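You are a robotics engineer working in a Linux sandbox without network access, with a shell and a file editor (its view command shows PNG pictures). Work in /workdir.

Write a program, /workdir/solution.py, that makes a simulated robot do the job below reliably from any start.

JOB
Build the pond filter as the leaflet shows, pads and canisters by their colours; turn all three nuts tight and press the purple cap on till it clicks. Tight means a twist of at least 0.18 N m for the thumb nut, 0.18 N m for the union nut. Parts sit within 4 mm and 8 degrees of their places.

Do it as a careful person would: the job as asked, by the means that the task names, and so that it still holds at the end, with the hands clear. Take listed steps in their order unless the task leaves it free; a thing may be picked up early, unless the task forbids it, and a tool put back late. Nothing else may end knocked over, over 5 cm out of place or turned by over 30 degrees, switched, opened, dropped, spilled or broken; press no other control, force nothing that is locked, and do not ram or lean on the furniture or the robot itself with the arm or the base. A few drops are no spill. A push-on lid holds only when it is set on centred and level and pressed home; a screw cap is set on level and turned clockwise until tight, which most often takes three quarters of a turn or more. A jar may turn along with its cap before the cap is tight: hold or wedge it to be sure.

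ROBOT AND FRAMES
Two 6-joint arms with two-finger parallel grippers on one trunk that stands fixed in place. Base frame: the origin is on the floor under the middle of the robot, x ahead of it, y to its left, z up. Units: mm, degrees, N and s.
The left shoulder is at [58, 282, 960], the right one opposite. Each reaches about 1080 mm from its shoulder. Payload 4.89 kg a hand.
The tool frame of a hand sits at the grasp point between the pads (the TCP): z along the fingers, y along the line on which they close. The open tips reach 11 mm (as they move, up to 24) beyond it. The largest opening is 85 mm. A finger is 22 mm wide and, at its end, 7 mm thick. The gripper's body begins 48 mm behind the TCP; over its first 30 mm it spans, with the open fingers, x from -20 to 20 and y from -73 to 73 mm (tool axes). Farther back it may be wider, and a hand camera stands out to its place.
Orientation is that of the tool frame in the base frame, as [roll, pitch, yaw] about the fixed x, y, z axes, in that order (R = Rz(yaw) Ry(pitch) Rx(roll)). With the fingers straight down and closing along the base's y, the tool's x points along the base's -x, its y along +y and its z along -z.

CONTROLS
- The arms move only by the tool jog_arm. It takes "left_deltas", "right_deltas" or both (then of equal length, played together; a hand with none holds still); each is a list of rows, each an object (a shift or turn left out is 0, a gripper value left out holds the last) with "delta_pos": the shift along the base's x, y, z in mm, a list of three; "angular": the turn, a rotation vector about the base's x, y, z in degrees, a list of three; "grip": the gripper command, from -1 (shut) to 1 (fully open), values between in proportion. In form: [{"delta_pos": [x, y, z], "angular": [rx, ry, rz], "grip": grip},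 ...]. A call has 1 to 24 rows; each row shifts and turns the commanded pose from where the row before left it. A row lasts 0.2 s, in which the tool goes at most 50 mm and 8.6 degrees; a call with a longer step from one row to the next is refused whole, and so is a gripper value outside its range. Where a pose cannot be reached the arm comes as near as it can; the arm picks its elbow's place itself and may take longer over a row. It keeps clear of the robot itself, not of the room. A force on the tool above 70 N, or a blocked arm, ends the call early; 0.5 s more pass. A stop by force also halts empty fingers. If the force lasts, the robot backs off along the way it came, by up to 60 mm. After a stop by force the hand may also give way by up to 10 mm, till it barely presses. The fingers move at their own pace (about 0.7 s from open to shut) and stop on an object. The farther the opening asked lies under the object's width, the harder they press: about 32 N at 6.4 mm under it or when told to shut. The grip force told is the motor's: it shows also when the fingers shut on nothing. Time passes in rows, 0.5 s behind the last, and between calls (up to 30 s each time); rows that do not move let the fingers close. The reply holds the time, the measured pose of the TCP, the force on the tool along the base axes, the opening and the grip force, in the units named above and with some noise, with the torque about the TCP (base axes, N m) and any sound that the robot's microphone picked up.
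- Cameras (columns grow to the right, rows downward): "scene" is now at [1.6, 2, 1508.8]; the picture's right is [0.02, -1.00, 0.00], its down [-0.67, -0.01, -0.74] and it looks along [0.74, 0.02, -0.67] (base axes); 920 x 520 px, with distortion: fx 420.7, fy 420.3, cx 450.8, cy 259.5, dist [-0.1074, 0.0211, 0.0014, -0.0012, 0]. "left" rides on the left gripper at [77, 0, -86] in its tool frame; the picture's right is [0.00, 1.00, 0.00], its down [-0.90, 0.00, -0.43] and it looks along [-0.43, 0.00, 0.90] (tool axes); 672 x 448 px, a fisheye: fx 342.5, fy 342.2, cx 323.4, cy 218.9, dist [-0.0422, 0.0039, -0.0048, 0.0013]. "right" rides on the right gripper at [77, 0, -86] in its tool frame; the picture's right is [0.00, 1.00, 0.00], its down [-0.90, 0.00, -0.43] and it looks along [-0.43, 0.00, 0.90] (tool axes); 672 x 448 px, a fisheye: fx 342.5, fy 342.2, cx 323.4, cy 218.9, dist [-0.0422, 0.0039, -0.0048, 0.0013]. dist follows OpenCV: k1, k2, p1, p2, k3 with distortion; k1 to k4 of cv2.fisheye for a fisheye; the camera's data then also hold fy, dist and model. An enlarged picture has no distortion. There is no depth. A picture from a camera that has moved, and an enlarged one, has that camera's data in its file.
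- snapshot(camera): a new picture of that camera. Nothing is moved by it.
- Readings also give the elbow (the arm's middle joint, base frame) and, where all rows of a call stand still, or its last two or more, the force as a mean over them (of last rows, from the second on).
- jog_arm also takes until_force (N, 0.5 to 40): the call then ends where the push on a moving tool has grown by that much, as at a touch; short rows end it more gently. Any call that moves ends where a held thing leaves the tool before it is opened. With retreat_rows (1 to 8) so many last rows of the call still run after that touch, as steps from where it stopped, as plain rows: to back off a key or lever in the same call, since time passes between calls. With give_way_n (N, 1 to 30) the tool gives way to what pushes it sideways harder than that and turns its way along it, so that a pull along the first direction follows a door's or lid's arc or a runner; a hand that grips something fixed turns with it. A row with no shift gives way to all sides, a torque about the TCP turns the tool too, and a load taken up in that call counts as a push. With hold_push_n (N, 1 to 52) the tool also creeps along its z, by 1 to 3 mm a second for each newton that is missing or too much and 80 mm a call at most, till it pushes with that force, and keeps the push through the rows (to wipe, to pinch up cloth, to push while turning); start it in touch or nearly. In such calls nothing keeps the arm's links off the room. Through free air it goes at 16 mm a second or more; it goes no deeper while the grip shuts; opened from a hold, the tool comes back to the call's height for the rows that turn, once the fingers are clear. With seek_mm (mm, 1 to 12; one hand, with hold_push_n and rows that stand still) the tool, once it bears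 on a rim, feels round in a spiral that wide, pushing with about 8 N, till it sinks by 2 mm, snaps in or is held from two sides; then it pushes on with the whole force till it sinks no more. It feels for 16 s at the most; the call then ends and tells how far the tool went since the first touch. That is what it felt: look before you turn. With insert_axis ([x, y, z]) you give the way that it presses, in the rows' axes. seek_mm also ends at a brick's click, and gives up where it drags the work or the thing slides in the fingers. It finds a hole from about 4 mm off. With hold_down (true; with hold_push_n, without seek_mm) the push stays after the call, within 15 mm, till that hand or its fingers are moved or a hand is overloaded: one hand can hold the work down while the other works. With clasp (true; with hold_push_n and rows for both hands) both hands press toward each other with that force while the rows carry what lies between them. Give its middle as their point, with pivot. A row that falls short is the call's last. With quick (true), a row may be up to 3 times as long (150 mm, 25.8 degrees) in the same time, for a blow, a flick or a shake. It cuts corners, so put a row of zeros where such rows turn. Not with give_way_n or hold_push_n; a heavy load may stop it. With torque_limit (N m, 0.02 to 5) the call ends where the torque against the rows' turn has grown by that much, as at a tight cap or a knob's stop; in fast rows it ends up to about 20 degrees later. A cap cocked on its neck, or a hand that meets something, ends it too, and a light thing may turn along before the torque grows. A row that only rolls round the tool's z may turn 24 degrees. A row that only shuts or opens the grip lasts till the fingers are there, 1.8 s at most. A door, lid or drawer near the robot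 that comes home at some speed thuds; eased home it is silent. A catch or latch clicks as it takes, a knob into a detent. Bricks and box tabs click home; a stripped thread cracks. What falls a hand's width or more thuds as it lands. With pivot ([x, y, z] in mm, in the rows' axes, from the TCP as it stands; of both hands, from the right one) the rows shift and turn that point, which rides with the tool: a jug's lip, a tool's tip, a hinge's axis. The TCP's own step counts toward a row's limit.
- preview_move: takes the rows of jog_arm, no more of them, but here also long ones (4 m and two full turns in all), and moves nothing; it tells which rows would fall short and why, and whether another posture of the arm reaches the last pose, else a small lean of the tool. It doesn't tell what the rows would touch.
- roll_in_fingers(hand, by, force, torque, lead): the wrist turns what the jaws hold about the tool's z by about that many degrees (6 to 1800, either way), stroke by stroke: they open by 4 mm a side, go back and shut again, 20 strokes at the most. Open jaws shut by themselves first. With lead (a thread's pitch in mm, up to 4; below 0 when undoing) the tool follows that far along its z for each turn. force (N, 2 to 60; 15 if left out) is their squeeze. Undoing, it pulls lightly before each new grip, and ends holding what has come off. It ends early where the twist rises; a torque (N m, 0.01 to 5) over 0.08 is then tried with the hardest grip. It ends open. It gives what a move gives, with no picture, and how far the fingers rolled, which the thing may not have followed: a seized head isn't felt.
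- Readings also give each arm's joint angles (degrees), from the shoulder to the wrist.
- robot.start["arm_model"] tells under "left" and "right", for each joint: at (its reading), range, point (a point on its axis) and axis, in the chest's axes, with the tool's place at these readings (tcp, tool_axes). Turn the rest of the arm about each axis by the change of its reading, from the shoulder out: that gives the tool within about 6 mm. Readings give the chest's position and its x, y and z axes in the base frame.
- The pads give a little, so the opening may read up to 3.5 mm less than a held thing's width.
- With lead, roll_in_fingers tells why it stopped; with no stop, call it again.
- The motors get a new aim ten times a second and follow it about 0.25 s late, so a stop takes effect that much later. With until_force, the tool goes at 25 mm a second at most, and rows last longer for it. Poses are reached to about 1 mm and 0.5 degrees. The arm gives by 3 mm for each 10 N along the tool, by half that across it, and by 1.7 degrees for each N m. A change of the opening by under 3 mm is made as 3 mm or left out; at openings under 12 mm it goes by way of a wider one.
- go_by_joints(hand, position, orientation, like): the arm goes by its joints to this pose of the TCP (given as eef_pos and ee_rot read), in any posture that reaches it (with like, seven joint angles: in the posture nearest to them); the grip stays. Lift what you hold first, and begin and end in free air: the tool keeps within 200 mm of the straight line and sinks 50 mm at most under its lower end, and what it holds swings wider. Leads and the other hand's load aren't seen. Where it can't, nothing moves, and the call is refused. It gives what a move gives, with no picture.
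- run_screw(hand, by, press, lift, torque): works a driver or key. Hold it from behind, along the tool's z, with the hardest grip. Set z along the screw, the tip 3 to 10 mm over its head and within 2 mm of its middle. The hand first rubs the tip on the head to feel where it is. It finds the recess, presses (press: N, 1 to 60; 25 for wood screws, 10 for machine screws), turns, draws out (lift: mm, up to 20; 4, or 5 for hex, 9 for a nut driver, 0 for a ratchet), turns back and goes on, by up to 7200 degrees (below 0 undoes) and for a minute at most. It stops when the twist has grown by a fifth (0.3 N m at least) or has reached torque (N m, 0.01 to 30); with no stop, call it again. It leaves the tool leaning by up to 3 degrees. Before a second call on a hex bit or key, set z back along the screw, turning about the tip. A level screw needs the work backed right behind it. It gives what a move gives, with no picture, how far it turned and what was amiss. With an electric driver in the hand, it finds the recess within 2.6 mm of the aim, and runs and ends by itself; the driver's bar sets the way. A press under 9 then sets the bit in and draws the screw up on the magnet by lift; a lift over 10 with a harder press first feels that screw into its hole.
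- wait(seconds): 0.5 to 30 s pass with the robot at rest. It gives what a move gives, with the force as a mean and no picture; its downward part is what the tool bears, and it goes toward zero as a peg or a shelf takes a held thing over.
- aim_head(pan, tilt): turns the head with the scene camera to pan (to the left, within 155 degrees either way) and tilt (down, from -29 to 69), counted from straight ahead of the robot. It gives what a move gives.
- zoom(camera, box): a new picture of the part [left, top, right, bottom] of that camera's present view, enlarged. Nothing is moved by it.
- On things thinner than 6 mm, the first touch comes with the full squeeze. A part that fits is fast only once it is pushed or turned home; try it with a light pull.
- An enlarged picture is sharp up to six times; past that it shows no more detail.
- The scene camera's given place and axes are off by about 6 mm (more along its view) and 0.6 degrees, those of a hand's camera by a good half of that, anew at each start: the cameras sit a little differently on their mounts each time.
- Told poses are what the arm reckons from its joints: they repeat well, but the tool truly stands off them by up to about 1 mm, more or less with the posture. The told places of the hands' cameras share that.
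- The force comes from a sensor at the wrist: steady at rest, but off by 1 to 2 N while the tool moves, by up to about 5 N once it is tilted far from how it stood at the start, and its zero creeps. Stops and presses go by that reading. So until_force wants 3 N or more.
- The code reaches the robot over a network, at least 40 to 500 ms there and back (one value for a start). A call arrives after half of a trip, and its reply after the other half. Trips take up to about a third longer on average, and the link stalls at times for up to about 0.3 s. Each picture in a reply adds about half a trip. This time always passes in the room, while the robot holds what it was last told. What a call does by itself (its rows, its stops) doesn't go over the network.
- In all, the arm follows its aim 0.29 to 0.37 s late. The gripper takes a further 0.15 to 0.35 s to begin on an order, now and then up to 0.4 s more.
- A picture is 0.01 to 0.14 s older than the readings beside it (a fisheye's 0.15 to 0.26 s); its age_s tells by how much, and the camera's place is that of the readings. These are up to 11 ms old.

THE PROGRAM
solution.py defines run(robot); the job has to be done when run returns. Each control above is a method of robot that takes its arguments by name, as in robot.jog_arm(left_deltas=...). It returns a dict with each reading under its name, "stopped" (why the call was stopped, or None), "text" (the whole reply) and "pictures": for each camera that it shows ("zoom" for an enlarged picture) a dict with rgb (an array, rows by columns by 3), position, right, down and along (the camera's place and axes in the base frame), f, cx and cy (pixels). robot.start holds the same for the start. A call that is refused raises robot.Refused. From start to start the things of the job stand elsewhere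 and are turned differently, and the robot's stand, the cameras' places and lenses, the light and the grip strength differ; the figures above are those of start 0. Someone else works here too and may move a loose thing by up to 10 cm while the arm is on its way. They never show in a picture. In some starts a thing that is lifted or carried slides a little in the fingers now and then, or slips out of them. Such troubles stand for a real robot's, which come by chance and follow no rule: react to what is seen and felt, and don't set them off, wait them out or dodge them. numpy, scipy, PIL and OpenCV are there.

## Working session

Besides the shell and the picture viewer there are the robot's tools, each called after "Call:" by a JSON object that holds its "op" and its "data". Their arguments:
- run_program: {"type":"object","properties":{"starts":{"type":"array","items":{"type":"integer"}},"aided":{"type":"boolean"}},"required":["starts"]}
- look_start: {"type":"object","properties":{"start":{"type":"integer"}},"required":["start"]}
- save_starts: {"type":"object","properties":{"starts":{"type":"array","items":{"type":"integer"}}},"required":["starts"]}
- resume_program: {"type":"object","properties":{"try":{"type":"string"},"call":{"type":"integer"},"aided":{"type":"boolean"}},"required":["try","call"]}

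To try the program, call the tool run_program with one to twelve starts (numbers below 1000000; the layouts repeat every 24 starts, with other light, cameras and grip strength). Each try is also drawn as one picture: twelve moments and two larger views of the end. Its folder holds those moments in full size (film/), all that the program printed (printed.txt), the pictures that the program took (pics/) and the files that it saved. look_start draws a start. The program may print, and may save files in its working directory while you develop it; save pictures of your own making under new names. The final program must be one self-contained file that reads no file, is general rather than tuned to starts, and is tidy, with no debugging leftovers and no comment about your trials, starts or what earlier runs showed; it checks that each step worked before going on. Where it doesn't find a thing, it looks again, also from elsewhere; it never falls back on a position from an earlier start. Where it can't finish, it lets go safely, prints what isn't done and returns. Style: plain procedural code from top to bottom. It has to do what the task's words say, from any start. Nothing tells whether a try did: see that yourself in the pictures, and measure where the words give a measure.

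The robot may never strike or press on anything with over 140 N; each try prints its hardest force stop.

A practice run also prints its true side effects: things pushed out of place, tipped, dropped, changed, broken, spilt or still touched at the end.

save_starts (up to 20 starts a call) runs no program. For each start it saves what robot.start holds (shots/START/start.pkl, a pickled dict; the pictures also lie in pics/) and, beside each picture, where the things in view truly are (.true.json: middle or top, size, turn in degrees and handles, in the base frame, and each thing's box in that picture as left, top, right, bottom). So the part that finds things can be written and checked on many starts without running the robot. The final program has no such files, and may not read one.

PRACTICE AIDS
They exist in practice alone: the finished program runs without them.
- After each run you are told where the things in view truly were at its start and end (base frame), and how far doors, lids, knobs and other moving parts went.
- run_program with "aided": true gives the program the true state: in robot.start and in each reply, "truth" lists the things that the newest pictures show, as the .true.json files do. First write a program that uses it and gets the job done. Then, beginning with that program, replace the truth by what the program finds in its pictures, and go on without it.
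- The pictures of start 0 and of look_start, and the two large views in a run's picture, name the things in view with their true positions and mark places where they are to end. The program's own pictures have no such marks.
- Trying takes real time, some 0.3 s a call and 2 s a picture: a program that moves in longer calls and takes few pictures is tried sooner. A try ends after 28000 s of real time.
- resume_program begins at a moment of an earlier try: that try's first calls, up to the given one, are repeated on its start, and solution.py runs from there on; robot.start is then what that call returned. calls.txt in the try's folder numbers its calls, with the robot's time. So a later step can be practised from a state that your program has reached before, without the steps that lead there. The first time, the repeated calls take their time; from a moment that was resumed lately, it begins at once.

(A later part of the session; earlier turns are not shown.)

```bash
cd /workdir && cat src/p6*.py src/p7*.py
```

```text
# ---------------------------------------------------------------- planning

ANY_WAY = range(0, 360, 15)


def across(floor, width, turns=ANY_WAY, cost=0, aside=0):
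    """A grip across a part, with the fingers above the height floor. It is the same at all the turns."""
    return dict(floor=floor, width=width, turns=turns, cost=cost, aside=aside)


def lengthwise(width, turns=ANY_WAY, cost=4, aside=0):
    """A grip between a part's foot and its top."""
    return dict(floor=None, width=width, turns=turns, cost=cost, aside=aside)


PAD_GRIPS = [across(64, 9.8, (0, 180)), across(64, 31.6, (90, 270), 25),
             *(across(floor, 24, (0, 180), 10, aside) for floor in (6, 38) for aside in (-36, 36)),
             *(lengthwise(60, (0, 180), 10, aside) for aside in (-36, 36))]
CANISTER_GRIPS = [across(63, 16), across(22, 38, cost=4)]
GRIPS = {
    'plate': [across(64, 9.8, (0, 180)), across(64, 31.6, (90, 270), 3), across(25, 3, (0, 180), 20)],
    'blue pad': PAD_GRIPS, 'green pad': PAD_GRIPS, 'red pad': PAD_GRIPS,
    'brush': [across(63, 14), across(22, 31, cost=15)],
    'black canister': CANISTER_GRIPS, 'white canister': CANISTER_GRIPS,
    'lid': [across(36, 16, [90]), across(36, 16, [270]), across(36, 70, [0], 3), across(36, 70, [180], 3)],
    'thumb nut': [across(32, 28), lengthwise(47)],
    'hose tail': [across(25, 16), lengthwise(51)],
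    'union nut': [across(4, 36), lengthwise(18)],
    'sleeve': [across(91, 31), across(45, 23, cost=4)],
    'lamp': [across(88, 22), across(50, 13, cost=4)],
    'cap': [across(25, 40), across(6, 40, cost=8), lengthwise(44)],
}
MARGINS = (1, 2, 4, 7, 11)
WIDE_GAP, NARROW_GAP, LIFT, TALLEST = 7, 3.5, 100, 112


@cache
def hand_points(opening):
    """Points on the hand, with some room round its bulky parts."""
    shape = gripper_shape(min(OPEN, opening)) + WRIST
    slim = [solid for solid in shape if solid['corners'][:, 2].max() > 0]
    bulky = [solid for solid in shape if solid['corners'][:, 2].max() <= 0]
    return np.vstack([surface_points(slim, 5), surface_points(bulky, 13, grow=5)])


def wrist_points(hand, tool):
    """Points under the wrist housing and the end of the forearm."""
    wrist = tool[:3, 3] - WRIST_BACK * tool[:3, 2]
    along, across, link = arm_axes(hand, wrist, tool[:3, 2])
    grid = np.mgrid[-150:61:14, -50:190:14].reshape(2, -1).T
    return wrist - WRIST_LINK * link - 75 * UP + grid @ [along, SIDES[hand] * across]


def relief(job, things, centre, radius, cell, margins):
    """Height maps of the things round centre, each grown by one of the margins."""
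    size, corner = int(2 * radius / cell), centre[:2] - radius
    heights = np.zeros((size, size), np.float32)
    for thing in things:
        solids = [solid['corners'] for solid in SHAPES[thing['kind']] if solid['volume']]
        if thing['kind'] == 'leaflet':
            back, side, top = solids[0].max(0)
            solids = [block((x, back + 60), (-side, side), (0, top * (x + 5) / back))['corners']
                      for x in np.arange(0, back, 5)]
        for corners in solids:
            corners = placed(thing['pose'], corners)
            if norm(corners[:, :2] - centre[:2], axis=1).min() < radius + 250:
                hull = cv2.convexHull(np.round((corners[:, :2] - corner) / cell).astype(np.int32))
                heights = np.maximum(heights, cv2.fillConvexPoly(np.zeros_like(heights), hull, corners[:, 2].max()))
    discs = [cv2.getStructuringElement(cv2.MORPH_ELLIPSE, (2 * int(margin / cell) + 1,) * 2) for margin in margins]
    maps = [np.maximum(cv2.dilate(heights, disc) + margin, job['table'] + 1.5) for disc, margin in zip(discs, margins)]
    return np.dstack(maps), corner, cell


def intrusion(ground, points):
    """How deep the points reach into each height map of a relief."""
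    maps, corner, cell = ground
    columns, rows = np.clip((points[:, :2] - corner) / cell + .5, 0, len(maps) - 1).astype(int).T
    return (maps[rows, columns] - points[:, 2:]).max(0)


@cache
def grip_poses(kind, index):
    """The tool in a part's frame, for each lean about the closing line at which the part leaves it room."""
    shape, grip, poses = SHAPES[kind], GRIPS[kind][index], {}
    for lean in range(-180, 180, 5):
        if grip['floor']:
            sink = 7 * max(np.cos(np.radians(lean)), 0) + 10 * abs(np.sin(np.radians(lean)))
            contact = frame([grip['aside'], 0, min(grip['floor'] + sink, corners_of(shape)[:, 2].max() - 1)], [0, 180, 0])
        elif lean % 180 == 0 or not is_round(kind):
            contact = frame([grip['aside'], 0, grip['width'] / 2], [90 if abs(lean) < 90 else -90, 0, 0])
        else:
            continue
        tool = contact @ frame(turn=[0, lean, 0]) @ frame([0, 0, 7 - tip_reach(grip['width'])])
        if outside(shape, placed(frame(turn=grip['turns'][0] * UP) @ tool, hand_points(grip['width'] + 2))).min() > 0:
            poses[lean] = tool
    return poses


def possible_holds(job, part, pose, gap, lift):
    """Yields each hold of the part at this pose that is in reach and clear of everything around.

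    A hold is given as its way (hand, grip and lean), its turn, a cost and the pose of the tool.
    A part that doesn't stand may be held less deeply, as long as the fingers get past its middle.
    """
    kind = part['kind']
    ground = relief(job, others(job, part), pose[:3, 3], 420, 1.5, MARGINS)
    itself = relief(job, [dict(part, pose=pose)], pose[:3, 3], 170, .5, [0])
    for index, grip in enumerate(GRIPS[kind]):
        shut, opened = hand_points(grip['width'] + 2), hand_points(grip['width'] + 2 * gap)
        points = np.vstack([opened, shut[shut[:, 2] > -10]])
        turned = np.array([pose @ frame(turn=turn * UP) for turn in grip['turns']])
        for lean, local in grip_poses(kind, index).items():
            for turn, tool in zip(grip['turns'], turned @ local):
                if abs(tool[2, 1]) > .55 or tool[2, 2] > -.6:
                    continue
                hands = [hand for hand in SIDES if reachable(hand, tool, 8) and reachable(hand, raised(tool, lift), 4)]
                if hands and pose[2, 2] < .9:
                    depth = placed(tool, [0, 0, tip_reach(grip['width']) - 7])[2] - placed(tool, shut)[:, 2].min()
                    tool = raised(tool, np.clip(intrusion(ground, placed(tool, points))[0] + .01, 0, depth - 2))
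                if not hands or intrusion(itself, placed(tool, opened))[0] > 0:
                    continue
                depths = intrusion(ground, placed(tool, points))
                for hand in hands:
                    clear = np.maximum(depths, intrusion(ground, wrist_points(hand, tool))) <= 0
                    if clear[0]:
                        stretch, roll = posture(hand, raised(tool, lift))
                        cost = (20 / MARGINS[clear.sum() - 1] + (angle(tool[:3, 2], -UP) / 20) ** 2 + (roll / 120) ** 4
                                + max(0, stretch - 785) / 10 + (tool[2, 1] / .06) ** 2 + grip['cost'])
                        yield (hand, index, lean), turn, cost, tool


def holds(job, part, pose, gaps=(WIDE_GAP,), lift=LIFT):
    """For each way of holding the part at this pose: the lowest cost, the tool's pose and the fingers' gap."""
    found = [(way, (cost + 15 * rank, tool, gap)) for rank, gap in enumerate(gaps)
             for way, _, cost, tool in possible_holds(job, part, pose, gap, lift)]
    return dict(sorted(found, key=lambda hold: -hold[1][0]))


def others(job, part):
    return [thing for thing in job['things'] if thing is not part]


def cheapest(here, there):
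    """The best way to carry a part between two poses, given the holds of both."""
    return min([(here[way][0] + there[way][0], way) for way in here if way in there], default=(np.inf, None))


def free_spots(job, part):
    """Roomy places on the table, near the front of the box, for putting a part down on the way."""
    maps, corner, cell = relief(job, others(job, part), WORK_AREA.mean(0), 800, 5, [0])
    room = cell * cv2.distanceTransform((maps[..., 0] <= job['table'] + 2).astype(np.uint8), cv2.DIST_L2, 5)
    room *= cv2.fillConvexPoly(np.zeros_like(room), cv2.convexHull(((job['used'] - corner) / cell).astype(np.int32)), 1)
    places = np.argwhere(room > np.ptp(corners_of(SHAPES[part['kind']])) / 2 + 12)
    worth, places = np.minimum(room[tuple(places.T)], 110), places[:, ::-1] * cell + corner
    worth -= .15 * norm(places - placed(job['box']['pose'], [-200, 0, 0])[:2], axis=1)
    spots = []
    while len(places) and len(spots) < 3:
        spots.append(places[worth.argmax()])
        apart = norm(places - spots[-1], axis=1) > 150
        worth, places = worth[apart], places[apart]
    return [frame([*spot, job['table']]) for spot in spots]


def stops(job, part, attitudes):
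    """The poses of a part at the free spots in each of these attitudes, with its holds there."""
    shape = SHAPES[part['kind']]
    centred = [frame([*-placed(pose, middle_of(shape))[:2], -placed(pose, corners_of(shape))[:, 2].min()]) @ pose
               for pose in attitudes]
    return [(spot @ pose, holds(job, part, spot @ pose)) for spot in free_spots(job, part) for pose in centred]


def best_carry(part, start, goals):
    """The cheapest carry to one of the goals, each given with its holds and the cost that is left from there."""
    routes = [(*cheapest(start, there), rest, pose, there) for rest, pose, there in goals]
    cost, way, rest, goal, there = min(routes + [(np.inf, None, 0, None, None)], key=lambda route: route[0] + route[2])
    if cost + rest == np.inf:
        return None
    grip = inv(part['pose']) @ start[way][1]
    return dict(part=part, cost=cost + rest, way=way, hand=way[0], grip=grip, gap=start[way][2], final=rest == 0,
                width=GRIPS[part['kind']][way[1]]['width'], goal=np.c_[(there[way][1] @ inv(grip))[:, :3], goal[:, 3]])


def plan(job, part, seat, entry):
    """The next carry toward the seat: straight there, or to a stop on the table for a better hold."""
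    kind = part['kind']
    start = holds(job, part, part['pose'], (WIDE_GAP, NARROW_GAP))
    goals = [(0, seat, holds(job, part, seat, [NARROW_GAP], entry + 25))]
    upright = [] if kind in SLOTS else stances(kind, 0)[::3]
    lying = stances(kind, 90)[::3] if part['pose'][2, 2] < .9 else upright
    for attitudes in (upright, lying, lying):
        move = best_carry(part, start, goals)
        if not start or move and move['cost'] < 40:
            break
        goals += [(15 + min(rest + cheapest(there, later)[0] for rest, _, later in goals), pose, there)
                  for pose, there in stops(job, part, attitudes)]
    return best_carry(part, start, goals)


def plan_aside(job, part):
    """A carry that takes a part that can't be used as it lies, or else a neighbour in its way, to a free spot."""
    def distance(thing):
        return norm(thing['pose'][:3, 3] - part['pose'][:3, 3])

    near = [thing for thing in others(job, part) if not thing['seated'] and distance(thing) < 170
            and thing['kind'] in GRIPS and thing['kind'] not in SLOTS]
    for thing in [part] + sorted(near, key=distance):
        attitudes = [frame(turn=turn * UP) @ thing['pose'] for turn in range(0, 360, 60)]
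        move = best_carry(thing, holds(job, thing, thing['pose'], (WIDE_GAP, NARROW_GAP)),
                          [(1, *stop) for stop in stops(job, thing, attitudes)])
        if move:
            return move
    return None


def travel(job, hand, goal, load=None, rest=4, land=True):
    """Moves the tool up, over everything on the table, and down to goal, with a part in it or none."""
    start = job['aim'][hand]
    points = hand_points(opening_now(job, hand))
    if load:
        points = np.vstack([points, placed(load['hold'], surface_points(SHAPES[load['kind']], 12))])
    ground = relief(job, others(job, load), WORK_AREA.mean(0), 900, 5, [25])
    ends = np.array([[*tool[:3, 3], *tool[:3, 2], posture(hand, tool)[1]] for tool in (start, goal)])
    change = ends[1] - ends[0]
    stations = np.linspace(*ends, int(max(norm(change[:3]) / 42, norm(change[3:6]) * 9 + abs(change[6]) / 7.5)) + 2)
    if len(stations) > 2 or norm(change[:2]) > 15:
        for _ in range(2):
            for station in stations:
                tool = tool_at(hand, station[:3], station[3:6], station[6])
                body = np.vstack([placed(tool, points), wrist_points(hand, tool)])
                station[2] += max(0, intrusion(ground, body)[0], job['table'] + TALLEST - body[:, 2].min())
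        heights = stations[:, 2]
        heights[:] = np.max([heights, np.r_[heights[1:], 0], np.r_[0, heights[:-1]]], 0)
        heights[:] = np.minimum(np.maximum.accumulate(heights), np.maximum.accumulate(heights[::-1])[::-1])
    if not land:
        goal, ends[1] = raised(goal, stations[-1, 2] - goal[2, 3]), stations[-1]
    rise, fall = (np.linspace(end, top, int((top[2] - end[2]) / 40) + 2)[1:-1] for end, top in zip(ends, stations[[0, -1]]))
    path = [tool_at(hand, station[:3], station[3:6], station[6]) for station in (*rise, *stations, *fall[::-1])]
    return follow(job, hand, path + [goal], rest=rest)


def park(job, hand):
    """Takes an arm out of the way of the other one and of the head camera, to where its camera sees the box."""
    side = SIDES[hand]
    goal = tool_at(hand, [560, 530 * side, 1170], [.5, -.8 * side, -1], 90 * side)
    if norm(goal[:3, 3] - job['aim'][hand][:3, 3]) > 30:
        travel(job, hand, goal, rest=0)


def send(job, hand, goal, land=True):
    """Parks the other arm and brings this one to goal, or only as low over it as is sure to be clear."""
    park(job, OTHER[hand])
    return travel(job, hand, goal, land=land)


# ---------------------------------------------------------------- getting to know the table

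TABLE_GUESS = 740
KIT = (['lid', 'box', 'leaflet', 'red pad', 'green pad', 'blue pad', 'cap', 'union nut'] + 4 * ['brush']
       + ['tube rack', 'plate rack', 'plate', 'plate', 'white canister', 'lamp', 'sleeve', 'hose tail', 'black canister']
       + 2 * ['thumb nut'])
HAND_PLAY, HEAD_PLAY = [2.5, 2.5, 4, .3, .3, .3], [8, 8, 10, .5, .5, .5]


def known(job, kind):
    return [thing for thing in job['things'] if thing['kind'] == kind]


def missing(job, kinds):
    return [kind for index, kind in enumerate(kinds) if kinds[:index].count(kind) >= len(known(job, kind))]


def overview(job, count=3):
    """The head camera's pictures of the whole table and of its halves, with both arms aside."""
    for hand in SIDES:
        park(job, hand)
    areas = [((580, 1250), (-700, 750), 270), ((620, 1100), (0, 700), 100), ((620, 1100), (-600, 100), 100)]
    return [look(job, 'scene', block(xs, ys, (job['table'], job['table']))['corners'].tolist()
                 + [[xs[1], np.mean(ys), job['table'] + height]]) for xs, ys, height in areas[:count]]


def wide_view(job, hand):
    return look(job, hand, placed(tool_now(job, hand) @ CAMERA_MOUNT, [[-80, -60, 100], [80, 55, 100]]))


def close_views(job, place):
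    """A hand camera's pictures of a place from the left, from above, from the front and from the right."""
    hand, views = 'left' if place[1] > 0 else 'right', []
    for ahead, aside in ((.15, -.65), (0, 0), (.65, 0), (.15, .65)):
        pointings = [unit(np.array([more, aside, -1])) for more in np.arange(ahead, 1.3, .05)]
        tools = [tool_at(hand, place - 190 * pointing, pointing, 0) for pointing in pointings]
        if send(job, hand, next((tool for tool in tools if reachable(hand, tool, 15)), tools[-1]), land=False):
            views.append(look(job, hand, around(place, 160)))
    return views


def places_to_look(job, kind, near):
    """Yields places all over the table, first those where the head camera sees a thing's colour unexplained."""
    view = overview(job, 1)[0]
    vote, _ = votes(view, job['table'], job['things'], kind)
    hints = on_level(view, np.argwhere(ndimage.binary_erosion(vote > .5))[:, ::-1], job['table'] + 30)
    places = np.array([[x, y, job['table'] + 30] for x in range(620, 1061, 40) for y in range(-560, 721, 40)])
    worth = np.array([np.exp(-((hints - place) ** 2).sum(1) / 2500).sum() + 60 / (1 + norm(place - near) / 200)
                      for place in places])
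    while worth.max() > 0:
        yield places[worth.argmax()]
        worth[norm(places - places[worth.argmax()], axis=1) < 150] = 0


def hunt(job, kind, near):
    """Looks for a thing with the hand cameras, from place to place until it is found."""
    for place in places_to_look(job, kind, near):
        views, count = close_views(job, place), len(job['things'])
        share, pose = scour(views, job['table'], job['things'], kind, place) if kind in GRIPS else (0, None)
        if share > .55:
            job['things'].append(dict(kind=kind, pose=pose, seated=False))
        elif views and kind in FIXTURES + ('lid',):
            survey(views, job['table'], job['things'], [kind])
        if len(job['things']) > count:
            return


def find(job, kinds):
    """Looks for things with the head camera, and then for what is left with the hand cameras."""
    survey(overview(job), job['table'], job['things'], missing(job, kinds))
    for kind in missing(job, kinds):
        hunt(job, kind, WORK_AREA.mean(0))


def take_stock(job, lost):
    """Finds anew these parts and every other loose thing that the head camera doesn't see in its place."""
    view = overview(job, 1)[0]
    bare = colour_maps(view, job['table'], job['things'])['table']
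    covered = rendering(view, job['things'])[1] != 'table'
    gone = [thing for thing in job['things'] if any(thing is part for part in lost) or not thing['seated']
            and bare[covered & silhouette(view, SHAPES[thing['kind']], thing['pose'])].mean() > .2]
    for thing in gone:
        job['things'] = others(job, thing)
    last_seen = {thing['kind']: thing['pose'][:3, 3] for thing in gone}
    for kind in missing(job, KIT):
        hunt(job, kind, last_seen.get(kind, job['box']['pose'][:3, 3]))


def calibration_views(job):
    """Each hand camera's pictures of the box and the lid from four sides."""
    views = []
    for hand, side in SIDES.items():
        for point, pointing, roll in (((-115, 0, 180), (0, 0, -1), -100), ((-15, 0, 160), (.45, -.1 * side, -1), -20),
                                      ((-155, 0, 150), (0, 0, -1), 30), ((-75, 40 * side, 160), (.1, -.4 * side, -1), 110)):
            if send(job, hand, tool_at(hand, placed(job['box']['pose'], point), pointing, roll)):
                views.append(wide_view(job, hand))
    return views


def fingers_in(view, mount):
    """The sighting of the fingertips' crisp edges, given how a guess sets the camera's mount."""
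    tip, gap, shape = tip_reach(view['opening']), view['opening'] / 2, []
    for side in (1, -1):
        shape += [block((11, 11), (side * (gap + 1.6), side * (gap + 6.85)), (tip - 36.7, tip - 2.4)),
                  block((-10.4, -10.4), (side * gap, side * gap), (tip - 36, tip - 4)),
                  block((-7, 7), (side * gap, side * gap), (tip + .2, tip + .2))]
    return dict(view, blinds=[]), shape, lambda guess: inv(mount(view['camera'], guess))


def align_cameras(job, views, pair, spreads, reach):
    """Lays the box, the lid and the fingers onto their edges in the views. Gives the share that fits.

    What may change is named in spreads: a camera's mount, the place of the box or the lid, the
    table's height, and the offset between what the two arms reckon.
    """
    ends = dict(zip(spreads, np.cumsum([len(spread) for spread in spreads.values()])))

    def change(name, guess, size):
        return guess[ends[name] - size:ends[name]] if name in ends else np.zeros(size)

    def mount(camera, guess):
        return job['mount'][camera] @ nudge(change(camera, guess, 6))

    def tool(view, guess):
        return frame(SIDES.get(view['camera'], 0) * change('offset', guess, 3)) @ view['tool']

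    def place(thing, guess):
        x, y, turn = change(thing['kind'], guess, 3)
        return thing['pose'] @ frame([x, y, *change('table', guess, 1)], [0, 0, turn])

    def sighting(view, thing):
        return (among(view, [other for other in pair if other is not thing]), SHAPES[thing['kind']],
                lambda guess: inv(tool(view, guess) @ mount(view['camera'], guess)) @ place(thing, guess))

    best, share = fit([sighting(view, thing) for view in views for thing in pair]
                      + [fingers_in(view, mount) for view in views if view['camera'] in SIDES],
                      np.concatenate(list(spreads.values())), reach)
    job['mount'] = {camera: mount(camera, best) for camera in job['mount']}
    job['table'] += change('table', best, 1)[0]
    job['offset'] += change('offset', best, 3)
    for thing in pair:
        thing['pose'] = place(thing, best)
    for view in views:
        view.update(tool=tool(view, best), pose=tool(view, best) @ job['mount'][view['camera']])
    return share


def calibrate(job, scene_view, hand_views):
    """Finds how the three cameras really sit, from their views of the box and the lid. Gives the share that fits."""
    pair, told = [job['box'], known(job, 'lid')[0]], job['box']['pose']
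    for hand in SIDES:
        for reach in (18, 10):
            align_cameras(job, [view for view in hand_views if view['camera'] == hand], [], {hand: HAND_PLAY}, reach)
    for thing in pair:
        thing['pose'], _ = measure(hand_views, SHAPES[thing['kind']], thing['pose'], [18, 18, .01, .01, .01, 1], reach=60)
    scene_view['pose'] = job['mount']['scene'] = job['box']['pose'] @ inv(told) @ job['mount']['scene']
    align_cameras(job, [scene_view], pair, {'scene': HEAD_PLAY}, 25)
    everything = dict(left=HAND_PLAY, right=HAND_PLAY, scene=HEAD_PLAY, box=[3, 3, 1], lid=[3, 3, 1], table=[2], offset=[1, 1, 1])
    align_cameras(job, [scene_view] + hand_views, pair, everything, 10)
    return align_cameras(job, [scene_view] + hand_views, pair, everything, 6)


def get_bearings(job, least_share):
    """Finds the box and the lid, calibrates the cameras on them and then finds the rest. True if that worked."""
    job['things'] = []
    find(job, KIT[:3])
    if missing(job, KIT[:2]):
        return False
    job['box'] = known(job, 'box')[0]
    job['box']['seated'] = True
    pair = [placed(known(job, kind)[0]['pose'], corners_of(SHAPES[kind])) for kind in KIT[:2]]
    for hand in SIDES:
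        park(job, hand)
    scene_view = look(job, 'scene', around(np.vstack(pair), 20))
    if calibrate(job, scene_view, calibration_views(job)) < least_share:
        return False
    job['aim'] = {hand: tool_now(job, hand) for hand in SIDES}
    find(job, KIT)
    job['used'] = np.array([thing['pose'][:2, 3] for thing in job['things']])
    return True
```

```bash
cd /workdir && cat src/p8*.py src/p9*.py
```

```text
# ---------------------------------------------------------------- taking and putting

IN_HAND = np.array([1, .3, .7, .7, 1.5, .7])
TOUCH = 6


def picture_of(job, hand, part, margin=25):
    view = look(job, hand, around(placed(part['pose'], corners_of(SHAPES[part['kind']])), margin))
    return among(view, others(job, part))


def side_view(job, hand, part):
    """The parked hand's picture of a part at the box, with the camera's aim set right on the box or its lid."""
    base = next((lid for lid in known(job, 'lid') if lid['seated']), job['box'])
    points = np.vstack([placed(thing['pose'], corners_of(SHAPES[thing['kind']])) for thing in (base, part)])
    view = look(job, OTHER[hand], around(points, 10))
    seen, _ = measure([among(view, others(job, base))], SHAPES[base['kind']], base['pose'], [1, 1, 2, .15, .15, .2],
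                      view['pose'], reach=10)
    return among(dict(view, pose=base['pose'] @ inv(seen) @ view['pose']), others(job, part))


def differs(one, other, shift, turn):
    return norm(one[:3, 3] - other[:3, 3]) > shift or norm(turn_between(one, other)) > turn


def locate(job, hand, part):
    """Measures a loose part, either way round, with the hand's camera. False if it isn't where it was."""
    shape, pose = SHAPES[part['kind']], part['pose']
    view = picture_of(job, hand, part)
    corners = placed(pose, corners_of(shape))
    middle = frame((corners.min(0) + corners.max(0)) / 2)
    tilt = 2 if corners[:, 2].min() > job['table'] + 3 else .05
    about = np.array([1, 0, 0]) if is_round(part['kind']) and abs(pose[2, 2]) > .7 else UP
    straight, reverse = (measure([view], shape, middle @ frame(turn=turn * about) @ inv(middle) @ pose,
                                 [3, 3, .2, tilt, tilt, 6], reach=12) for turn in (0, 180))
    part['pose'], share = reverse if reverse[1] > straight[1] + .05 else straight
    return share > .5


def descend(job, hand, tool, careful):
    """Goes down to a pose of the tool, feeling its way over the last stretch. False if it touched something."""
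    careful = min(careful, job['aim'][hand][2, 3] - tool[2, 3])
    follow(job, hand, [raised(tool, careful)], rest=3)
    return follow(job, hand, [raised(tool, careful - 4), tool], until_force=TOUCH)


def withdraw(job, hand):
    """Opens the fingers a little, rises clear and opens them wide."""
    tool = job['aim'][hand]
    above = tool_at(hand, tool[:3, 3] + 60 * UP, tool[:3, 2], posture(hand, tool)[1])
    follow(job, hand, [raised(tool, 25), above], opening_now(job, hand) + 2 * NARROW_GAP + 1, pace=25)
    follow(job, hand, [], OPEN, rest=3)


def holding(job, hand):
    return opening_now(job, hand) > 1.5 and job['reading'][hand + '_grip_force'] > 2


def take(job, part, move):
    """Grips a part as planned and lifts it. False if it has to be looked for or planned for again."""
    hand, width, planned = move['hand'], move['width'], part['pose'] @ move['grip']
    if not (send(job, hand, raised(planned, LIFT)) and locate(job, hand, part)):
        take_stock(job, [part])
        return False
    tool = part['pose'] @ move['grip']
    if differs(tool, planned, 6, 6):
        return False
    set_fingers(job, hand, width + 2 * move['gap'])
    if descend(job, hand, tool, max(25, job['table'] + TALLEST + 25 - tool[2, 3])):
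        set_fingers(job, hand, .75 * width - 3 if 'pad' in part['kind'] else 0)
        part['hold'] = inv(move['grip'])
        if holding(job, hand) and follow(job, hand, [raised(tool, 40)], pace=20):
            return True
    withdraw(job, hand)
    take_stock(job, [part])
    return False


def measure_hold(job, part, move):
    """Measures how a part sits in the fingers, allowing for its having slid. False if it isn't seen there."""
    hand = move['hand']
    tool = tool_now(job, hand)
    squash = np.diag([1, opening_now(job, hand) / move['width'] if 'pad' in part['kind'] else 1, 1, 1])
    part['pose'] = tool @ part['hold']
    views = [picture_of(job, hand, part, 45), side_view(job, hand, part)]
    squashed = tool @ squash @ part['hold']
    firm, slid = (measure(views, SHAPES[part['kind']], squashed, [*IN_HAND * play, .5, .5, .5], tool @ frame([0, 0, 15]), reach)
                  for play, reach in ((1, 6), ([4, 1, 6, 1, 6, 1], 20)))
    pose, share = slid if slid[1] > firm[1] + .08 else firm
    part['pose'] = pose @ inv(squashed) @ part['pose']
    part['hold'] = inv(tool) @ part['pose']
    return share > .4


def lower(job, part, hand, goal, entry, drop):
    """Lowers the held part to its goal, or until it bears. True if it is down."""
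    tool = goal @ inv(part['hold'])
    follow(job, hand, [raised(tool, entry + 15)])
    descend(job, hand, raised(tool, 0 if drop else -2), entry + 9)
    part['pose'] = tool_now(job, hand) @ part['hold']
    return part['pose'][2, 3] < goal[2, 3] + 3


def put(job, part, move, goal, entry=0, drop=0):
    """Carries the held part to a goal and lets go of it there. False if it is lost or won't go in."""
    hand = move['hand']
    for offset in ((0, 0, 0), (0, 0, 0), (1, 1, 0), (-1, -1, 0), (1, -1, 0), (-1, 1, 0)):
        travel(job, hand, raised(goal @ move['grip'], entry + 25), part)
        part['pose'] = tool_now(job, hand) @ part['hold']
        if not holding(job, hand):
            break
        if measure_hold(job, part, move) and lower(job, part, hand, frame(offset) @ goal, entry, drop):
            withdraw(job, hand)
            part['pose'] = raised(part['pose'], -drop)
            return True
    return False


def carry(job, part, move, entry, drop):
    """Takes a part and puts it at the move's goal; failing that, it goes back to where it stood."""
    if not take(job, part, move):
        return False
    origin, hand = part['pose'], move['hand']
    if put(job, part, move, move['goal'], *((entry, drop) if move['final'] else (LIFT - 25, 0))):
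        return True
    if holding(job, hand):
        part['pose'] = origin
        travel(job, hand, raised(origin @ move['grip'], LIFT), part)
        follow(job, hand, [origin @ move['grip']], until_force=TOUCH)
    withdraw(job, hand)
    take_stock(job, [part])
    return False


def inspect(job, hand, part, seat):
    """Measures a part that has been let go. True if it sits in its seat."""
    view, shape = picture_of(job, hand, part), SHAPES[part['kind']]
    fits = [measure([view], shape, pose, spread, reach=reach)[::-1] for pose, spread, reach in (
        (np.c_[part['pose'][:, :3], seat[:, 3]], [.7, .7, .7, .7, .7, 1], 4), (part['pose'], [2, 2, 3, 3, 3, 2], 12))]
    share, part['pose'] = fits[1] if fits[1][0] > fits[0][0] + .08 else fits[0]
    off = placed(part['pose'], middle_of(shape)) - placed(seat, middle_of(shape))
    return share > .3 and norm(off) < 3 and angle(part['pose'][:3, 2], UP) < 6


# ---------------------------------------------------------------- fastening

SNUG, TIGHT, TIGHT_ENOUGH = .27, .32, .24


def best_stroke(job, nut, seat):
    """The hand and its grips, in the nut's frame, along the longest clockwise sweep that it can make."""
    rolls = {(way, turn): posture(way[0], tool)[1] for way, turn, _, tool in possible_holds(job, nut, seat, 4.5, 35)
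             if way[1] == 0}
    strokes = [(-np.inf, (None, 0, 0), [])]
    for way, first in rolls:
        turns = [first]
        while len(turns) < 12 and abs(rolls.get((way, (turns[-1] - 15) % 360), 999) - rolls[way, turns[-1] % 360]) < 60:
            turns.append(turns[-1] - 15)
        strokes.append((len(turns) - (way[2] / 17) ** 2, way, np.arange(first, turns[-1] - 1, -7.5)))
    _, (hand, _, lean), turns = best_of(strokes, 1)[0]
    grip = grip_poses(nut['kind'], 0)[lean]
    return hand, [frame(turn=[0, 0, turn]) @ grip for turn in turns]


def twist_now(job, hand):
    return job['reading'][hand + '_torque'][2]


def pull_tight(job, hand, path):
    """Grips a nut and turns it step by step until it is tight. Gives the highest twist that it bore."""
    slack, highest = twist_now(job, hand), 0
    set_fingers(job, hand, 0)
    for tool in path:
        follow(job, hand, [tool])
        highest = max(highest, twist_now(job, hand) - slack)
        if highest > TIGHT:
            break
    return highest


def tighten(job, nut, seat, pitch):
    """Runs a nut down its thread in quick strokes and pulls it tight in a slow one. True if it is tight and seated."""
    hand, grips = best_stroke(job, nut, seat)
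    opening, axis = GRIPS[nut['kind']][0]['width'] + 9, frame(nut['pose'][:3, 3])
    if len(grips) < 5 or not send(job, hand, raised(axis @ grips[0], 28)):
        return False
    follow(job, hand, [raised(axis @ grips[0], 20), axis @ grips[0]], opening, until_force=TOUCH)
    snug, twist = False, 0
    for _ in range(int((axis[2, 3] - seat[2, 3] + 4) / pitch * 48 / (len(grips) - 1)) + 4):
        deeper = raised(axis, -min(pitch * (len(grips) - 1) / 48, axis[2, 3] - seat[2, 3]))
        path = [pose @ grip for pose, grip in zip(np.linspace(axis, deeper, len(grips)), grips)]
        if snug:
            snug, twist = False, pull_tight(job, hand, path[1:])
        else:
            snug = not follow(job, hand, path[1:], 0, torque_limit=SNUG)
        done = int(np.argmin([norm(turn_between(tool, job['aim'][hand])) for tool in path]))
        axis = path[done] @ inv(grips[done])
        follow(job, hand, [axis @ grip for grip in grips[:max(done, 1):3][::-1]], opening, quick=True)
        if twist > TIGHT_ENOUGH:
            break
    withdraw(job, hand)
    nut['pose'] = axis
    return inspect(job, hand, nut, seat) and twist > TIGHT_ENOUGH


def clicked(job):
    return 'snap' in job['heard'] or 'click' in job['heard']


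def press(job, hand, cap, seat):
    """Presses on the middle of the cap with shut fingertips, harder and harder. True once it has clicked home."""
    tool = np.c_[job['aim'][hand][:, :3], cap['pose'] @ [0, 0, corners_of(SHAPES['cap'])[:, 2].max(), 1]]
    tool = tool @ frame([9 * np.clip(10 * tool[2, 0], -1, 1), 0, -tip_reach(0)])
    follow(job, hand, [raised(tool, 25), raised(tool, 8)], 0, rest=3)
    follow(job, hand, [raised(tool, -3)], until_force=4)
    for force in (15, 25, 35, 45, 52):
        call(job, 'jog_arm', **{hand + '_deltas': [{}] * 8}, hold_push_n=force, insert_axis=[0, 0, -1])
        if clicked(job):
            break
    job['aim'][hand] = tool_now(job, hand)
    follow(job, hand, [raised(tool, 10)])
    withdraw(job, hand)
    return inspect(job, hand, cap, seat) and clicked(job)


# ---------------------------------------------------------------- the job

def step(kind, on, at, entry, drop=0, proud=0, pitch=0):
    """A part and its seat in the frame of the box or the lid.

    It comes straight down for the last `entry` mm, is let go `drop` above where it comes to
    rest, and rests `proud` of its seat until it is screwed or pressed home.
    """
    return dict(kind=kind, on=on, at=at, entry=entry, drop=drop, proud=proud, pitch=pitch)


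STEPS = [
    *(step('plate', 'box', (0, y, 6), 60) for y in (41, -59)),
    step('blue pad', 'box', (0, 20, 6), 46, drop=14),
    step('green pad', 'box', (0, -9, 6), 46, drop=14),
    step('red pad', 'box', (0, -38, 6), 46, drop=14),
    *(step('brush', 'box', (x, y, 6), 60) for x in (30, -30) for y in (65, 101)),
    step('black canister', 'box', (38, -92, 6), 60),
    step('white canister', 'box', (-38, -92, 6), 60),
    step('lid', 'box', (0, 0, 65.4), 24),
    *(step('thumb nut', 'box', (0, y, 71), 8, proud=6, pitch=1) for y in (-141, 141)),
    step('hose tail', 'lid', (0, 83, 34.1), 11),
    step('union nut', 'lid', (0, 83, 36.3), 45, proud=4, pitch=2.5),
    step('sleeve', 'lid', (0, -92, -48.6), 89, drop=2),
    step('lamp', 'lid', (0, -92, -29.8), 85),
    step('cap', 'lid', (0, -92, 32.6), 38, proud=1),
]


def spares(job, kind):
    return [part for part in known(job, kind) if not part['seated']]


def next_carry(job, step, goal):
    """The best carry for a step. A part that has fallen into the box or onto it comes before the others."""
    parts = spares(job, step['kind'])
    strays = [part for part in parts if (abs(inv(job['box']['pose']) @ part['pose'])[:2, 3] < (64, 157)).all()]
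    moves = [plan(job, part, goal, step['entry']) for part in strays or parts]
    return min(filter(None, moves), key=lambda move: move['cost'], default=None), strays or parts


def install(job, step):
    """Brings a part to its seat and fastens it there. True if that is done."""
    seat = known(job, step['on'])[0]['pose'] @ frame(step['at'])
    rest, looked = raised(seat, step['proud']), False
    for _ in range(14):
        move, parts = next_carry(job, step, raised(rest, step['drop']))
        if not move and not looked:
            take_stock(job, parts)
            looked = True
            continue
        move, looked = move or parts and plan_aside(job, parts[0]), False
        if not move:
            return False
        part, hand, job['heard'] = move['part'], move['hand'], ''
        if carry(job, part, move, step['entry'], step['drop']) and move['final'] and inspect(job, hand, part, rest):
            part['seated'] = True
            if step['pitch']:
                return tighten(job, part, seat, step['pitch'])
            return not step['proud'] or press(job, hand, part, seat)
    return False


def run(robot):
    pictures = robot.start['pictures']
    job = dict(robot=robot, reading=robot.start, heard='', offset=np.zeros(3), lens=pictures, table=TABLE_GUESS, things=[],
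               mount=dict(left=CAMERA_MOUNT, right=CAMERA_MOUNT, scene=camera_pose(pictures['scene'])))
    job['aim'] = {hand: tool_now(job, hand) for hand in SIDES}
    remaining = list(STEPS)
    try:
        if any(get_bearings(job, least_share) for least_share in (.82, .78, .7)):
            while remaining and install(job, remaining[0]):
                remaining.pop(0)
        for hand in SIDES:
            park(job, hand)
    except robot.Refused as refusal:
        print('The robot refused a move:', refusal)
    print('Not done: ' + ', '.join(step['kind'] for step in remaining) if remaining else 'The pond filter is built.')
```

```bash
cd /workdir && cat dev/log.py dev/drop.py dev/go.py resume.py sm.sh pr.sh dev/ed.py dev/dv.py dev/sc.py dev/show.py dev/tr.py; cat /tmp/ch.py; ls runs; df -h /workdir | tail -1; du -sh runs
```

```text
import pickle, time, traceback
np.set_printoptions(precision=1, suppress=True, linewidth=200)
LOG = dict(views=[], depth=0, calls=0, fits=[], truth=[], trace=[])
KIND={'filter brush':'brush','slotted plate':'plate','coarse foam pad':'blue pad','medium foam pad':'green pad','fine foam pad':'red pad','zeolite canister':'white canister','carbon canister':'black canister','filter lid':'lid','quartz sleeve':'sleeve','ultraviolet lamp':'lamp','hose tail':'hose tail','thumb nut':'thumb nut','union nut':'union nut','lamp cap':'cap','filter tank':'box','plate holder':'plate rack','tube holder':'tube rack','filter leaflet':'leaflet'}
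def six(T): return np.r_[T[:3,3],turn_between(np.eye(4),T)]
def wrap(name, show):
    f = globals()[name]
    def g(*a, **k):
        t = time.process_time(); r = f(*a, **k); show(r, time.process_time() - t, *a, **k); return r
    globals()[name] = g
def centre(kind,pose): c=corners_of(SHAPES[kind]); return placed(pose,(c.min(0)+c.max(0))/2)
def versus(kind,pose):
    c=centre(kind,pose); T=[t for t in LOG['truth'] if KIND.get(t['name'])==kind]
    if not T: return ''
    t=min(T,key=lambda t:norm(t['centre']-c)); return 'TRUE%s y%d t%d'%(t['centre']-c,t['yaw'],t['tilt'])
def _call(r, t, job, control, **k):
    LOG['calls'] += 1
    if control=='zoom': LOG['truth']=r.get('truth',[])
    LOG['trace'].append((LOG['calls'],control,{a:b for a,b in k.items() if 'deltas' not in a},[a for a in k if 'deltas' in a],{a:b for a,b in r.items() if a not in('pictures','text','truth')}))
    if r.get('stopped') and 'as was asked' not in r['stopped'] and 'amount asked' not in r['stopped'] or 'out of reach' in r['text']: print('  !!', LOG['calls'], r['stopped'], [l for l in r['text'].split('\n') if 'reach' in l])
    if r.get('heard'): print('  ~', LOG['calls'], r['heard'])
wrap('call', _call)
def _look(r, t, job, cam, pts):
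    r['n'] = len(LOG['views']); LOG['views'].append(dict(r, rgb=cv2.imencode('.jpg', r['rgb'][..., ::-1], [1, 97, cv2.IMWRITE_JPEG_SAMPLING_FACTOR, cv2.IMWRITE_JPEG_SAMPLING_FACTOR_444])[1], blinds=[], call=LOG['calls'], opening=opening_now(job, cam) if cam in SIDES else 0, things=[dict(x) for x in job['things']], table=job['table'], truth=LOG['truth']))
wrap('look', _look)
def _measure(r, t, views, shape, pose, spread, axes=None, reach=8):
    if views[0]['camera'] != 'scene' and not LOG['depth']:
        kind = [k for k in SHAPES if SHAPES[k] is shape]; A = axes if axes is not None else frame(placed(pose, middle_of(shape)))
        LOG['fits'].append((views[0]['n'], kind, pose, r[0], spread, axes, reach, r[1]))
        print('   m' if len(spread)!=6 or spread[3]!=.15 else '   m side', views[0]['n'], *kind, six(inv(A) @ r[0] @ inv(pose) @ A), '%.2f' % r[1], versus(kind[0],r[0]) if kind else '')
wrap('measure', _measure)
_survey = survey
def survey(views, table, things, kinds):
    LOG['depth'] += 1; n = len(things); t = time.process_time(); _survey(views, table, things, kinds); LOG['depth'] -= 1
    rest=list(kinds); [rest.remove(x['kind']) for x in things[n:]]
    print('  SURVEY', views[0]['camera'], views[0]['n'], len(things) - n, 'missing', rest, '%.0fs' % (time.process_time() - t), 'lying', [x['kind'] for x in things[n:] if x['pose'][2, 2] < .7])
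_scour = scour
def scour(views, table, things, kind, place):
    LOG['depth'] += 1; t = time.process_time(); r=_scour(views, table, things, kind, place); LOG['depth'] -= 1
    LOG['truth']=sum((LOG['views'][v['n']]['truth'] for v in views),[])
    LOG.setdefault('scours',[]).append(([v['n'] for v in views],kind,place,r))
    print('  SCOUR', views and views[0]['n'], kind, place[:2].round(), '%.2f'%r[0], *([centre(kind,r[1]).round(), 't%.0f'%angle(r[1][:3,2],UP), versus(kind,r[1])] if r[0] else []), '%.0fs' % (time.process_time() - t)); return r
wrap('plan_aside', lambda r, t, job, part: print('  ASIDE', r and (r['part']['kind'], r['way'], r['goal'][:3, 3].round().tolist())))
wrap('plan', lambda r, t, job, part, *a: print('  plan', part['kind'], part['pose'][:3, 3].round(), r and ('%.1f' % r['cost'], r['way'], r['final'], r['goal'][:3, 3].round().tolist()), '%.1fs' % t))
wrap('calibrate', lambda r, t, job, *a: print('calibrated %.3f' % r, six(job['box']['pose']), *[six(inv(CAMERA_MOUNT) @ job['mount'][h]) for h in SIDES]))
wrap('take', lambda r, t, job, part, move: print('  take', r, part['kind'], move['way'], opening_now(job, move['hand']), job['reading'][move['hand'] + '_grip_force'], 'call', LOG['calls']))
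wrap('lower', lambda r, t, job, part, hand, goal, *a: print('  lower', r, (part['pose']-goal)[:3,3], job['reading'][hand + '_ft_force'], bool(job['reading']['stopped']), opening_now(job,hand), 'call', LOG['calls']))
wrap('inspect', lambda r, t, job, hand, part, seat: print('  inspect', r, part['kind'], centre(part['kind'],part['pose'])-centre(part['kind'],seat), '%.1f'%angle(part['pose'][:3,2],UP), versus(part['kind'],seat)))
wrap('put', lambda r, t, job, part, move, *a: r or print('  put False', opening_now(job, move['hand']), 'call', LOG['calls']))
wrap('pull_tight', lambda r, t, job, hand, path: print('  TWIST %.2f'%r, hand, len(path), 'lean %.0f'%angle(path[0][:3,2],-UP)))
def keep(job):
    pickle.dump({k: v for k, v in job.items() if k not in ('robot', 'reading', 'lens')} | dict(lens={c: dict(l, rgb=l['rgb'].shape) for c, l in job['lens'].items()}), open('job%d.pkl' % LOG['calls'], 'wb'))
def _install(r, t, job, step):
    print('== %s %s %s  call %d  t=%.0f' % (step['kind'], step['at'], r, LOG['calls'], job['reading']['time'])); job['done']=STEPS.index(step)+bool(r); keep(job)
wrap('install', _install)
def _bearings(r,t,job,*a):
    for l in known(job,'leaflet'):
        cv2.imwrite('leaflet.jpg',look(job,'scene',placed(l['pose'],corners_of(SHAPES['leaflet'])))['rgb'][...,::-1]); print('  leaflet',versus('leaflet',l['pose']),'%.0f'%(heading(l['pose'])-90))
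    print('== bearings',r,'call',LOG['calls']); job['done']=0; keep(job)
wrap('get_bearings',_bearings)
def restore(robot, blob, calls):
    import base64, zlib
    job = pickle.loads(zlib.decompress(base64.b85decode(blob))); LOG['calls'] = calls
    for l in job['lens'].values(): l['rgb'] = np.zeros(l['rgb'], np.uint8)
    job.update(robot=robot,heard=''); call(job, 'wait', seconds=.5)
    job['aim'] = {h: tool_now(job, h) for h in SIDES}
    return job
def all_steps(robot):
    pictures = robot.start['pictures']
    job = dict(robot=robot, reading=robot.start, heard='', offset=np.zeros(3), lens=pictures, table=TABLE_GUESS, things=[],
               mount=dict(left=CAMERA_MOUNT, right=CAMERA_MOUNT, scene=camera_pose(pictures['scene'])))
    job['aim'] = {hand: tool_now(job, hand) for hand in SIDES}
    get_bearings(job,.8)
    for s in STEPS: install(job,s); job['done']=STEPS.index(s)+1
def guarded(f):
    def run(robot):
        try: f(robot)
        except Exception: print(traceback.format_exc())
        pickle.dump(LOG, open('log.pkl', 'wb')); print(' ' * 3000)
    return run
run = guarded(run)


DROP=dict(armed=False,rng=None,done=set())
_travel=travel; _call2=call
def travel(job,hand,goal,load=None,**k):
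    if DROP['rng'] is None: DROP['rng']=np.random.default_rng(int(job['lens']['scene']['f']*1000)+SEED)
    if load and job['done'] not in DROP['done']:
        DROP['done'].add(job['done']); DROP['armed']=DROP['rng'].random()<CHANCE[job['done']]
    return _travel(job,hand,goal,load,**k)
def call(job,control,**k):
    if DROP['armed'] and control=='jog_arm':
        DROP['armed']=False; key=[a for a in k if 'deltas' in a][0]; rows=[dict(r) for r in k[key]]; i=int(DROP['rng'].integers(0,max(1,len(rows)-6))); w=opening_now(job,key[:-7])
        rows[i]['grip']=min(1,2*(w+10)/85-1); print('  DROP at row',i,'of',len(rows),'call',LOG['calls'])
        r=_call2(job,control,**{key:rows}); _call2(job,control,**{key:[{'grip':-1}]}); job['aim'][key[:-7]]=tool_now(job,key[:-7]); return dict(r,stopped='dropped')
    return _call2(job,control,**k)
@guarded
def run(robot):
    job = restore(robot,BLOB,CALLS)
    for s in STEPS[job['done']:job['done']+COUNT]:
        if not install(job, s): break
import sys,glob,base64,zlib,os
run,call,dev=sys.argv[1:4]; count=sys.argv[4] if len(sys.argv)>4 else 99
blob=base64.b85encode(zlib.compress(open(sorted(glob.glob(f'runs/{run}*/job{call}.pkl'),key=len)[0],'rb').read())).decode()
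open('/tmp/blob.py','w').write(f'\nBLOB={blob!r}\nCALLS={call}\nCOUNT={count}\n')
os.system(f'./build.sh dev/log.py /tmp/blob.py {dev}')
#!/bin/sh
for d in /workdir/runs/$1*; do echo "#### $(basename $d) $(grep '^==' $d/printed.txt | tail -1)"; sed 's/  */ /g' $d/printed.txt | grep -v '^ m \|take True\|lower True\|inspect True\|^ plan.*(\|^==.*True\|^ *$\|SURVEY scene [0-9]* 3 missing \[\]\|SURVEY scene 12 22 missing \[\]\|^ leaflet' | cut -c1-${2:-130} | head -${3:-30}; done
#!/bin/sh
cat /workdir/runs/$1*/printed.txt | sed 's/  */ /g' | cut -c1-${2:-170}
def sub(p,*pairs):
    import glob
    p=(glob.glob('/workdir/src/'+p+'*') or ['/workdir/'+p])[0]
    s=open(p).read()
    for a,b in zip(pairs[::2],pairs[1::2]):
        assert s.count(a)==1,(p,s.count(a),a)
        s=s.replace(a,b)
    open(p,'w').write(s)
import sys,pickle,time
sys.path.insert(0,'/workdir/dev')
from S import *
from mont import mont
np.set_printoptions(precision=2,suppress=True,linewidth=200)
STARTS=[0,1,2,3,4,5,6,7,9,10,15,16]
def draw(v,things,k=1,im=None,col=(0,255,0),step=2):
    if im is None: im=cv2.resize(v['rgb'],None,fx=k,fy=k,interpolation=cv2.INTER_CUBIC)
    for shape,pose in things:
        T=inv(v['pose'])@pose; eye=inv(T)[:3,3]; P,_=outline(shape,eye,step); Q=placed(T,P)
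        ok=in_sight(v,Q)&~hidden(P,eye,shape)
        for x,y in pixels(v,Q[ok]): cv2.circle(im,(int(((x+.5)*k-.5)*16),int(((y+.5)*k-.5)*16)),12,col,-1,cv2.LINE_AA,4)
    return im
def six(T): return np.r_[T[:3,3],turn_between(np.eye(4),T)]
KIND={'filter brush':'brush','slotted plate':'plate','coarse foam pad':'blue pad','medium foam pad':'green pad','fine foam pad':'red pad','zeolite canister':'white canister','carbon canister':'black canister','filter lid':'lid','quartz sleeve':'sleeve','ultraviolet lamp':'lamp','hose tail':'hose tail','thumb nut':'thumb nut'}
def true_pose(t): return frame([*t['centre'][:2],t['foot_top_z'][0]],[0,0,t['yaw']+90])
def load7(s):
    C=pickle.load(open('/workdir/dev/cal7.pkl','rb'))[s]; d=pickle.load(open(f'/workdir/runs/007_start{s}/pics.pkl','rb'))
    for v,c in zip(d['V'],C['cams']): v['raw']=v['pose']; v['pose']=c; v['tool']=v.get('told',np.eye(4)); v['opening']=85.
    return d['V'],d['truth'],C
def loadlog(run):
    import glob
    L=pickle.load(open(glob.glob(f'/workdir/runs/{run}*/log.pkl')[0],'rb'))
    for v in L['views']:
        v['rgb']=cv2.imdecode(v['rgb'],1)[...,::-1].copy()
        v.setdefault('tool',v.get('told',np.eye(4)))
        if v['camera'] in SIDES: v['blinds']=[(gripper_shape(v['opening']+g),v['tool']@frame([1,0,1])) for g in(-1,3)]
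    return L
from dv import *
ims=[]
for a in sys.argv[1:]:
    run,n=a.split(':'); L=loadlog(run); ns,kind,place,(s,p)=[x for x in L['scours'] if x[0][0]==int(n)][0]
    for n in ns:
        v=L['views'][n]; im=draw(among(v,v['things']),[(SHAPES[kind],p)] if s else [],1,col=(255,0,255)); cv2.putText(im,str(n),(5,25),0,.9,(255,255,0),2); ims.append(im)
mont(ims,'/workdir/pics/a.png',4,380)
from dv import *
L=loadlog(sys.argv[1]); ims=[]
for n in map(int,sys.argv[3:]):
    v=L['views'][n]; F=[f for f in L['fits'] if f[0]==n and f[1]]; seen=set(); th=[]
    for f in F:
        if f[1][0] not in seen: th.append((SHAPES[f[1][0]],f[3])); seen.add(f[1][0])
    im=draw(v,th,1); cv2.putText(im,str(n),(5,25),0,.9,(255,255,0),2); ims.append(im)
c=int(sys.argv[2]); mont(ims,'/workdir/pics/a.png',c,min(ims[0].shape[1],1500//c))
from dv import *
import glob
L=pickle.load(open(glob.glob(f'/workdir/runs/{sys.argv[1]}/log.pkl')[0],'rb'))
for n,c,k,hs,r in L['trace']:
    if int(sys.argv[2])<=n<=int(sys.argv[3]):
        h=hs[0].split('_')[0] if hs else None
        print(n,c,k if c!='zoom' else '',*([h,r['time'],r[h+'_eef_pos'],r[h+'_ft_force'],r[h+'_width'],r[h+'_grip_force'],(r['stopped'] or '')[:60],r.get('heard','')] if h else []))
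SEED=0;CHANCE=[.45]*19
002_start0
003_start0
004_start0
005_start0
006_start0
007_start0
007_start1
007_start10
007_start15
007_start16
007_start2
007_start3
007_start4
007_start5
007_start6
007_start7
007_start9
008_start0
009_start0
010_start0
011_start0
012_start0
013_start0
014_start0
015_start0
016_start0
017_start0
018_start0
019_start0
020_start0
021_start1
021_start3
022_start1
022_start2
022_start4
022_start5
023_start10
023_start11
023_start12
023_start5
023_start6
023_start7
023_start8
023_start9
024_start10
024_start11
024_start13
024_start9
/dev/vda        252G  3.8G   78G   5% /
2.3G	runs
```

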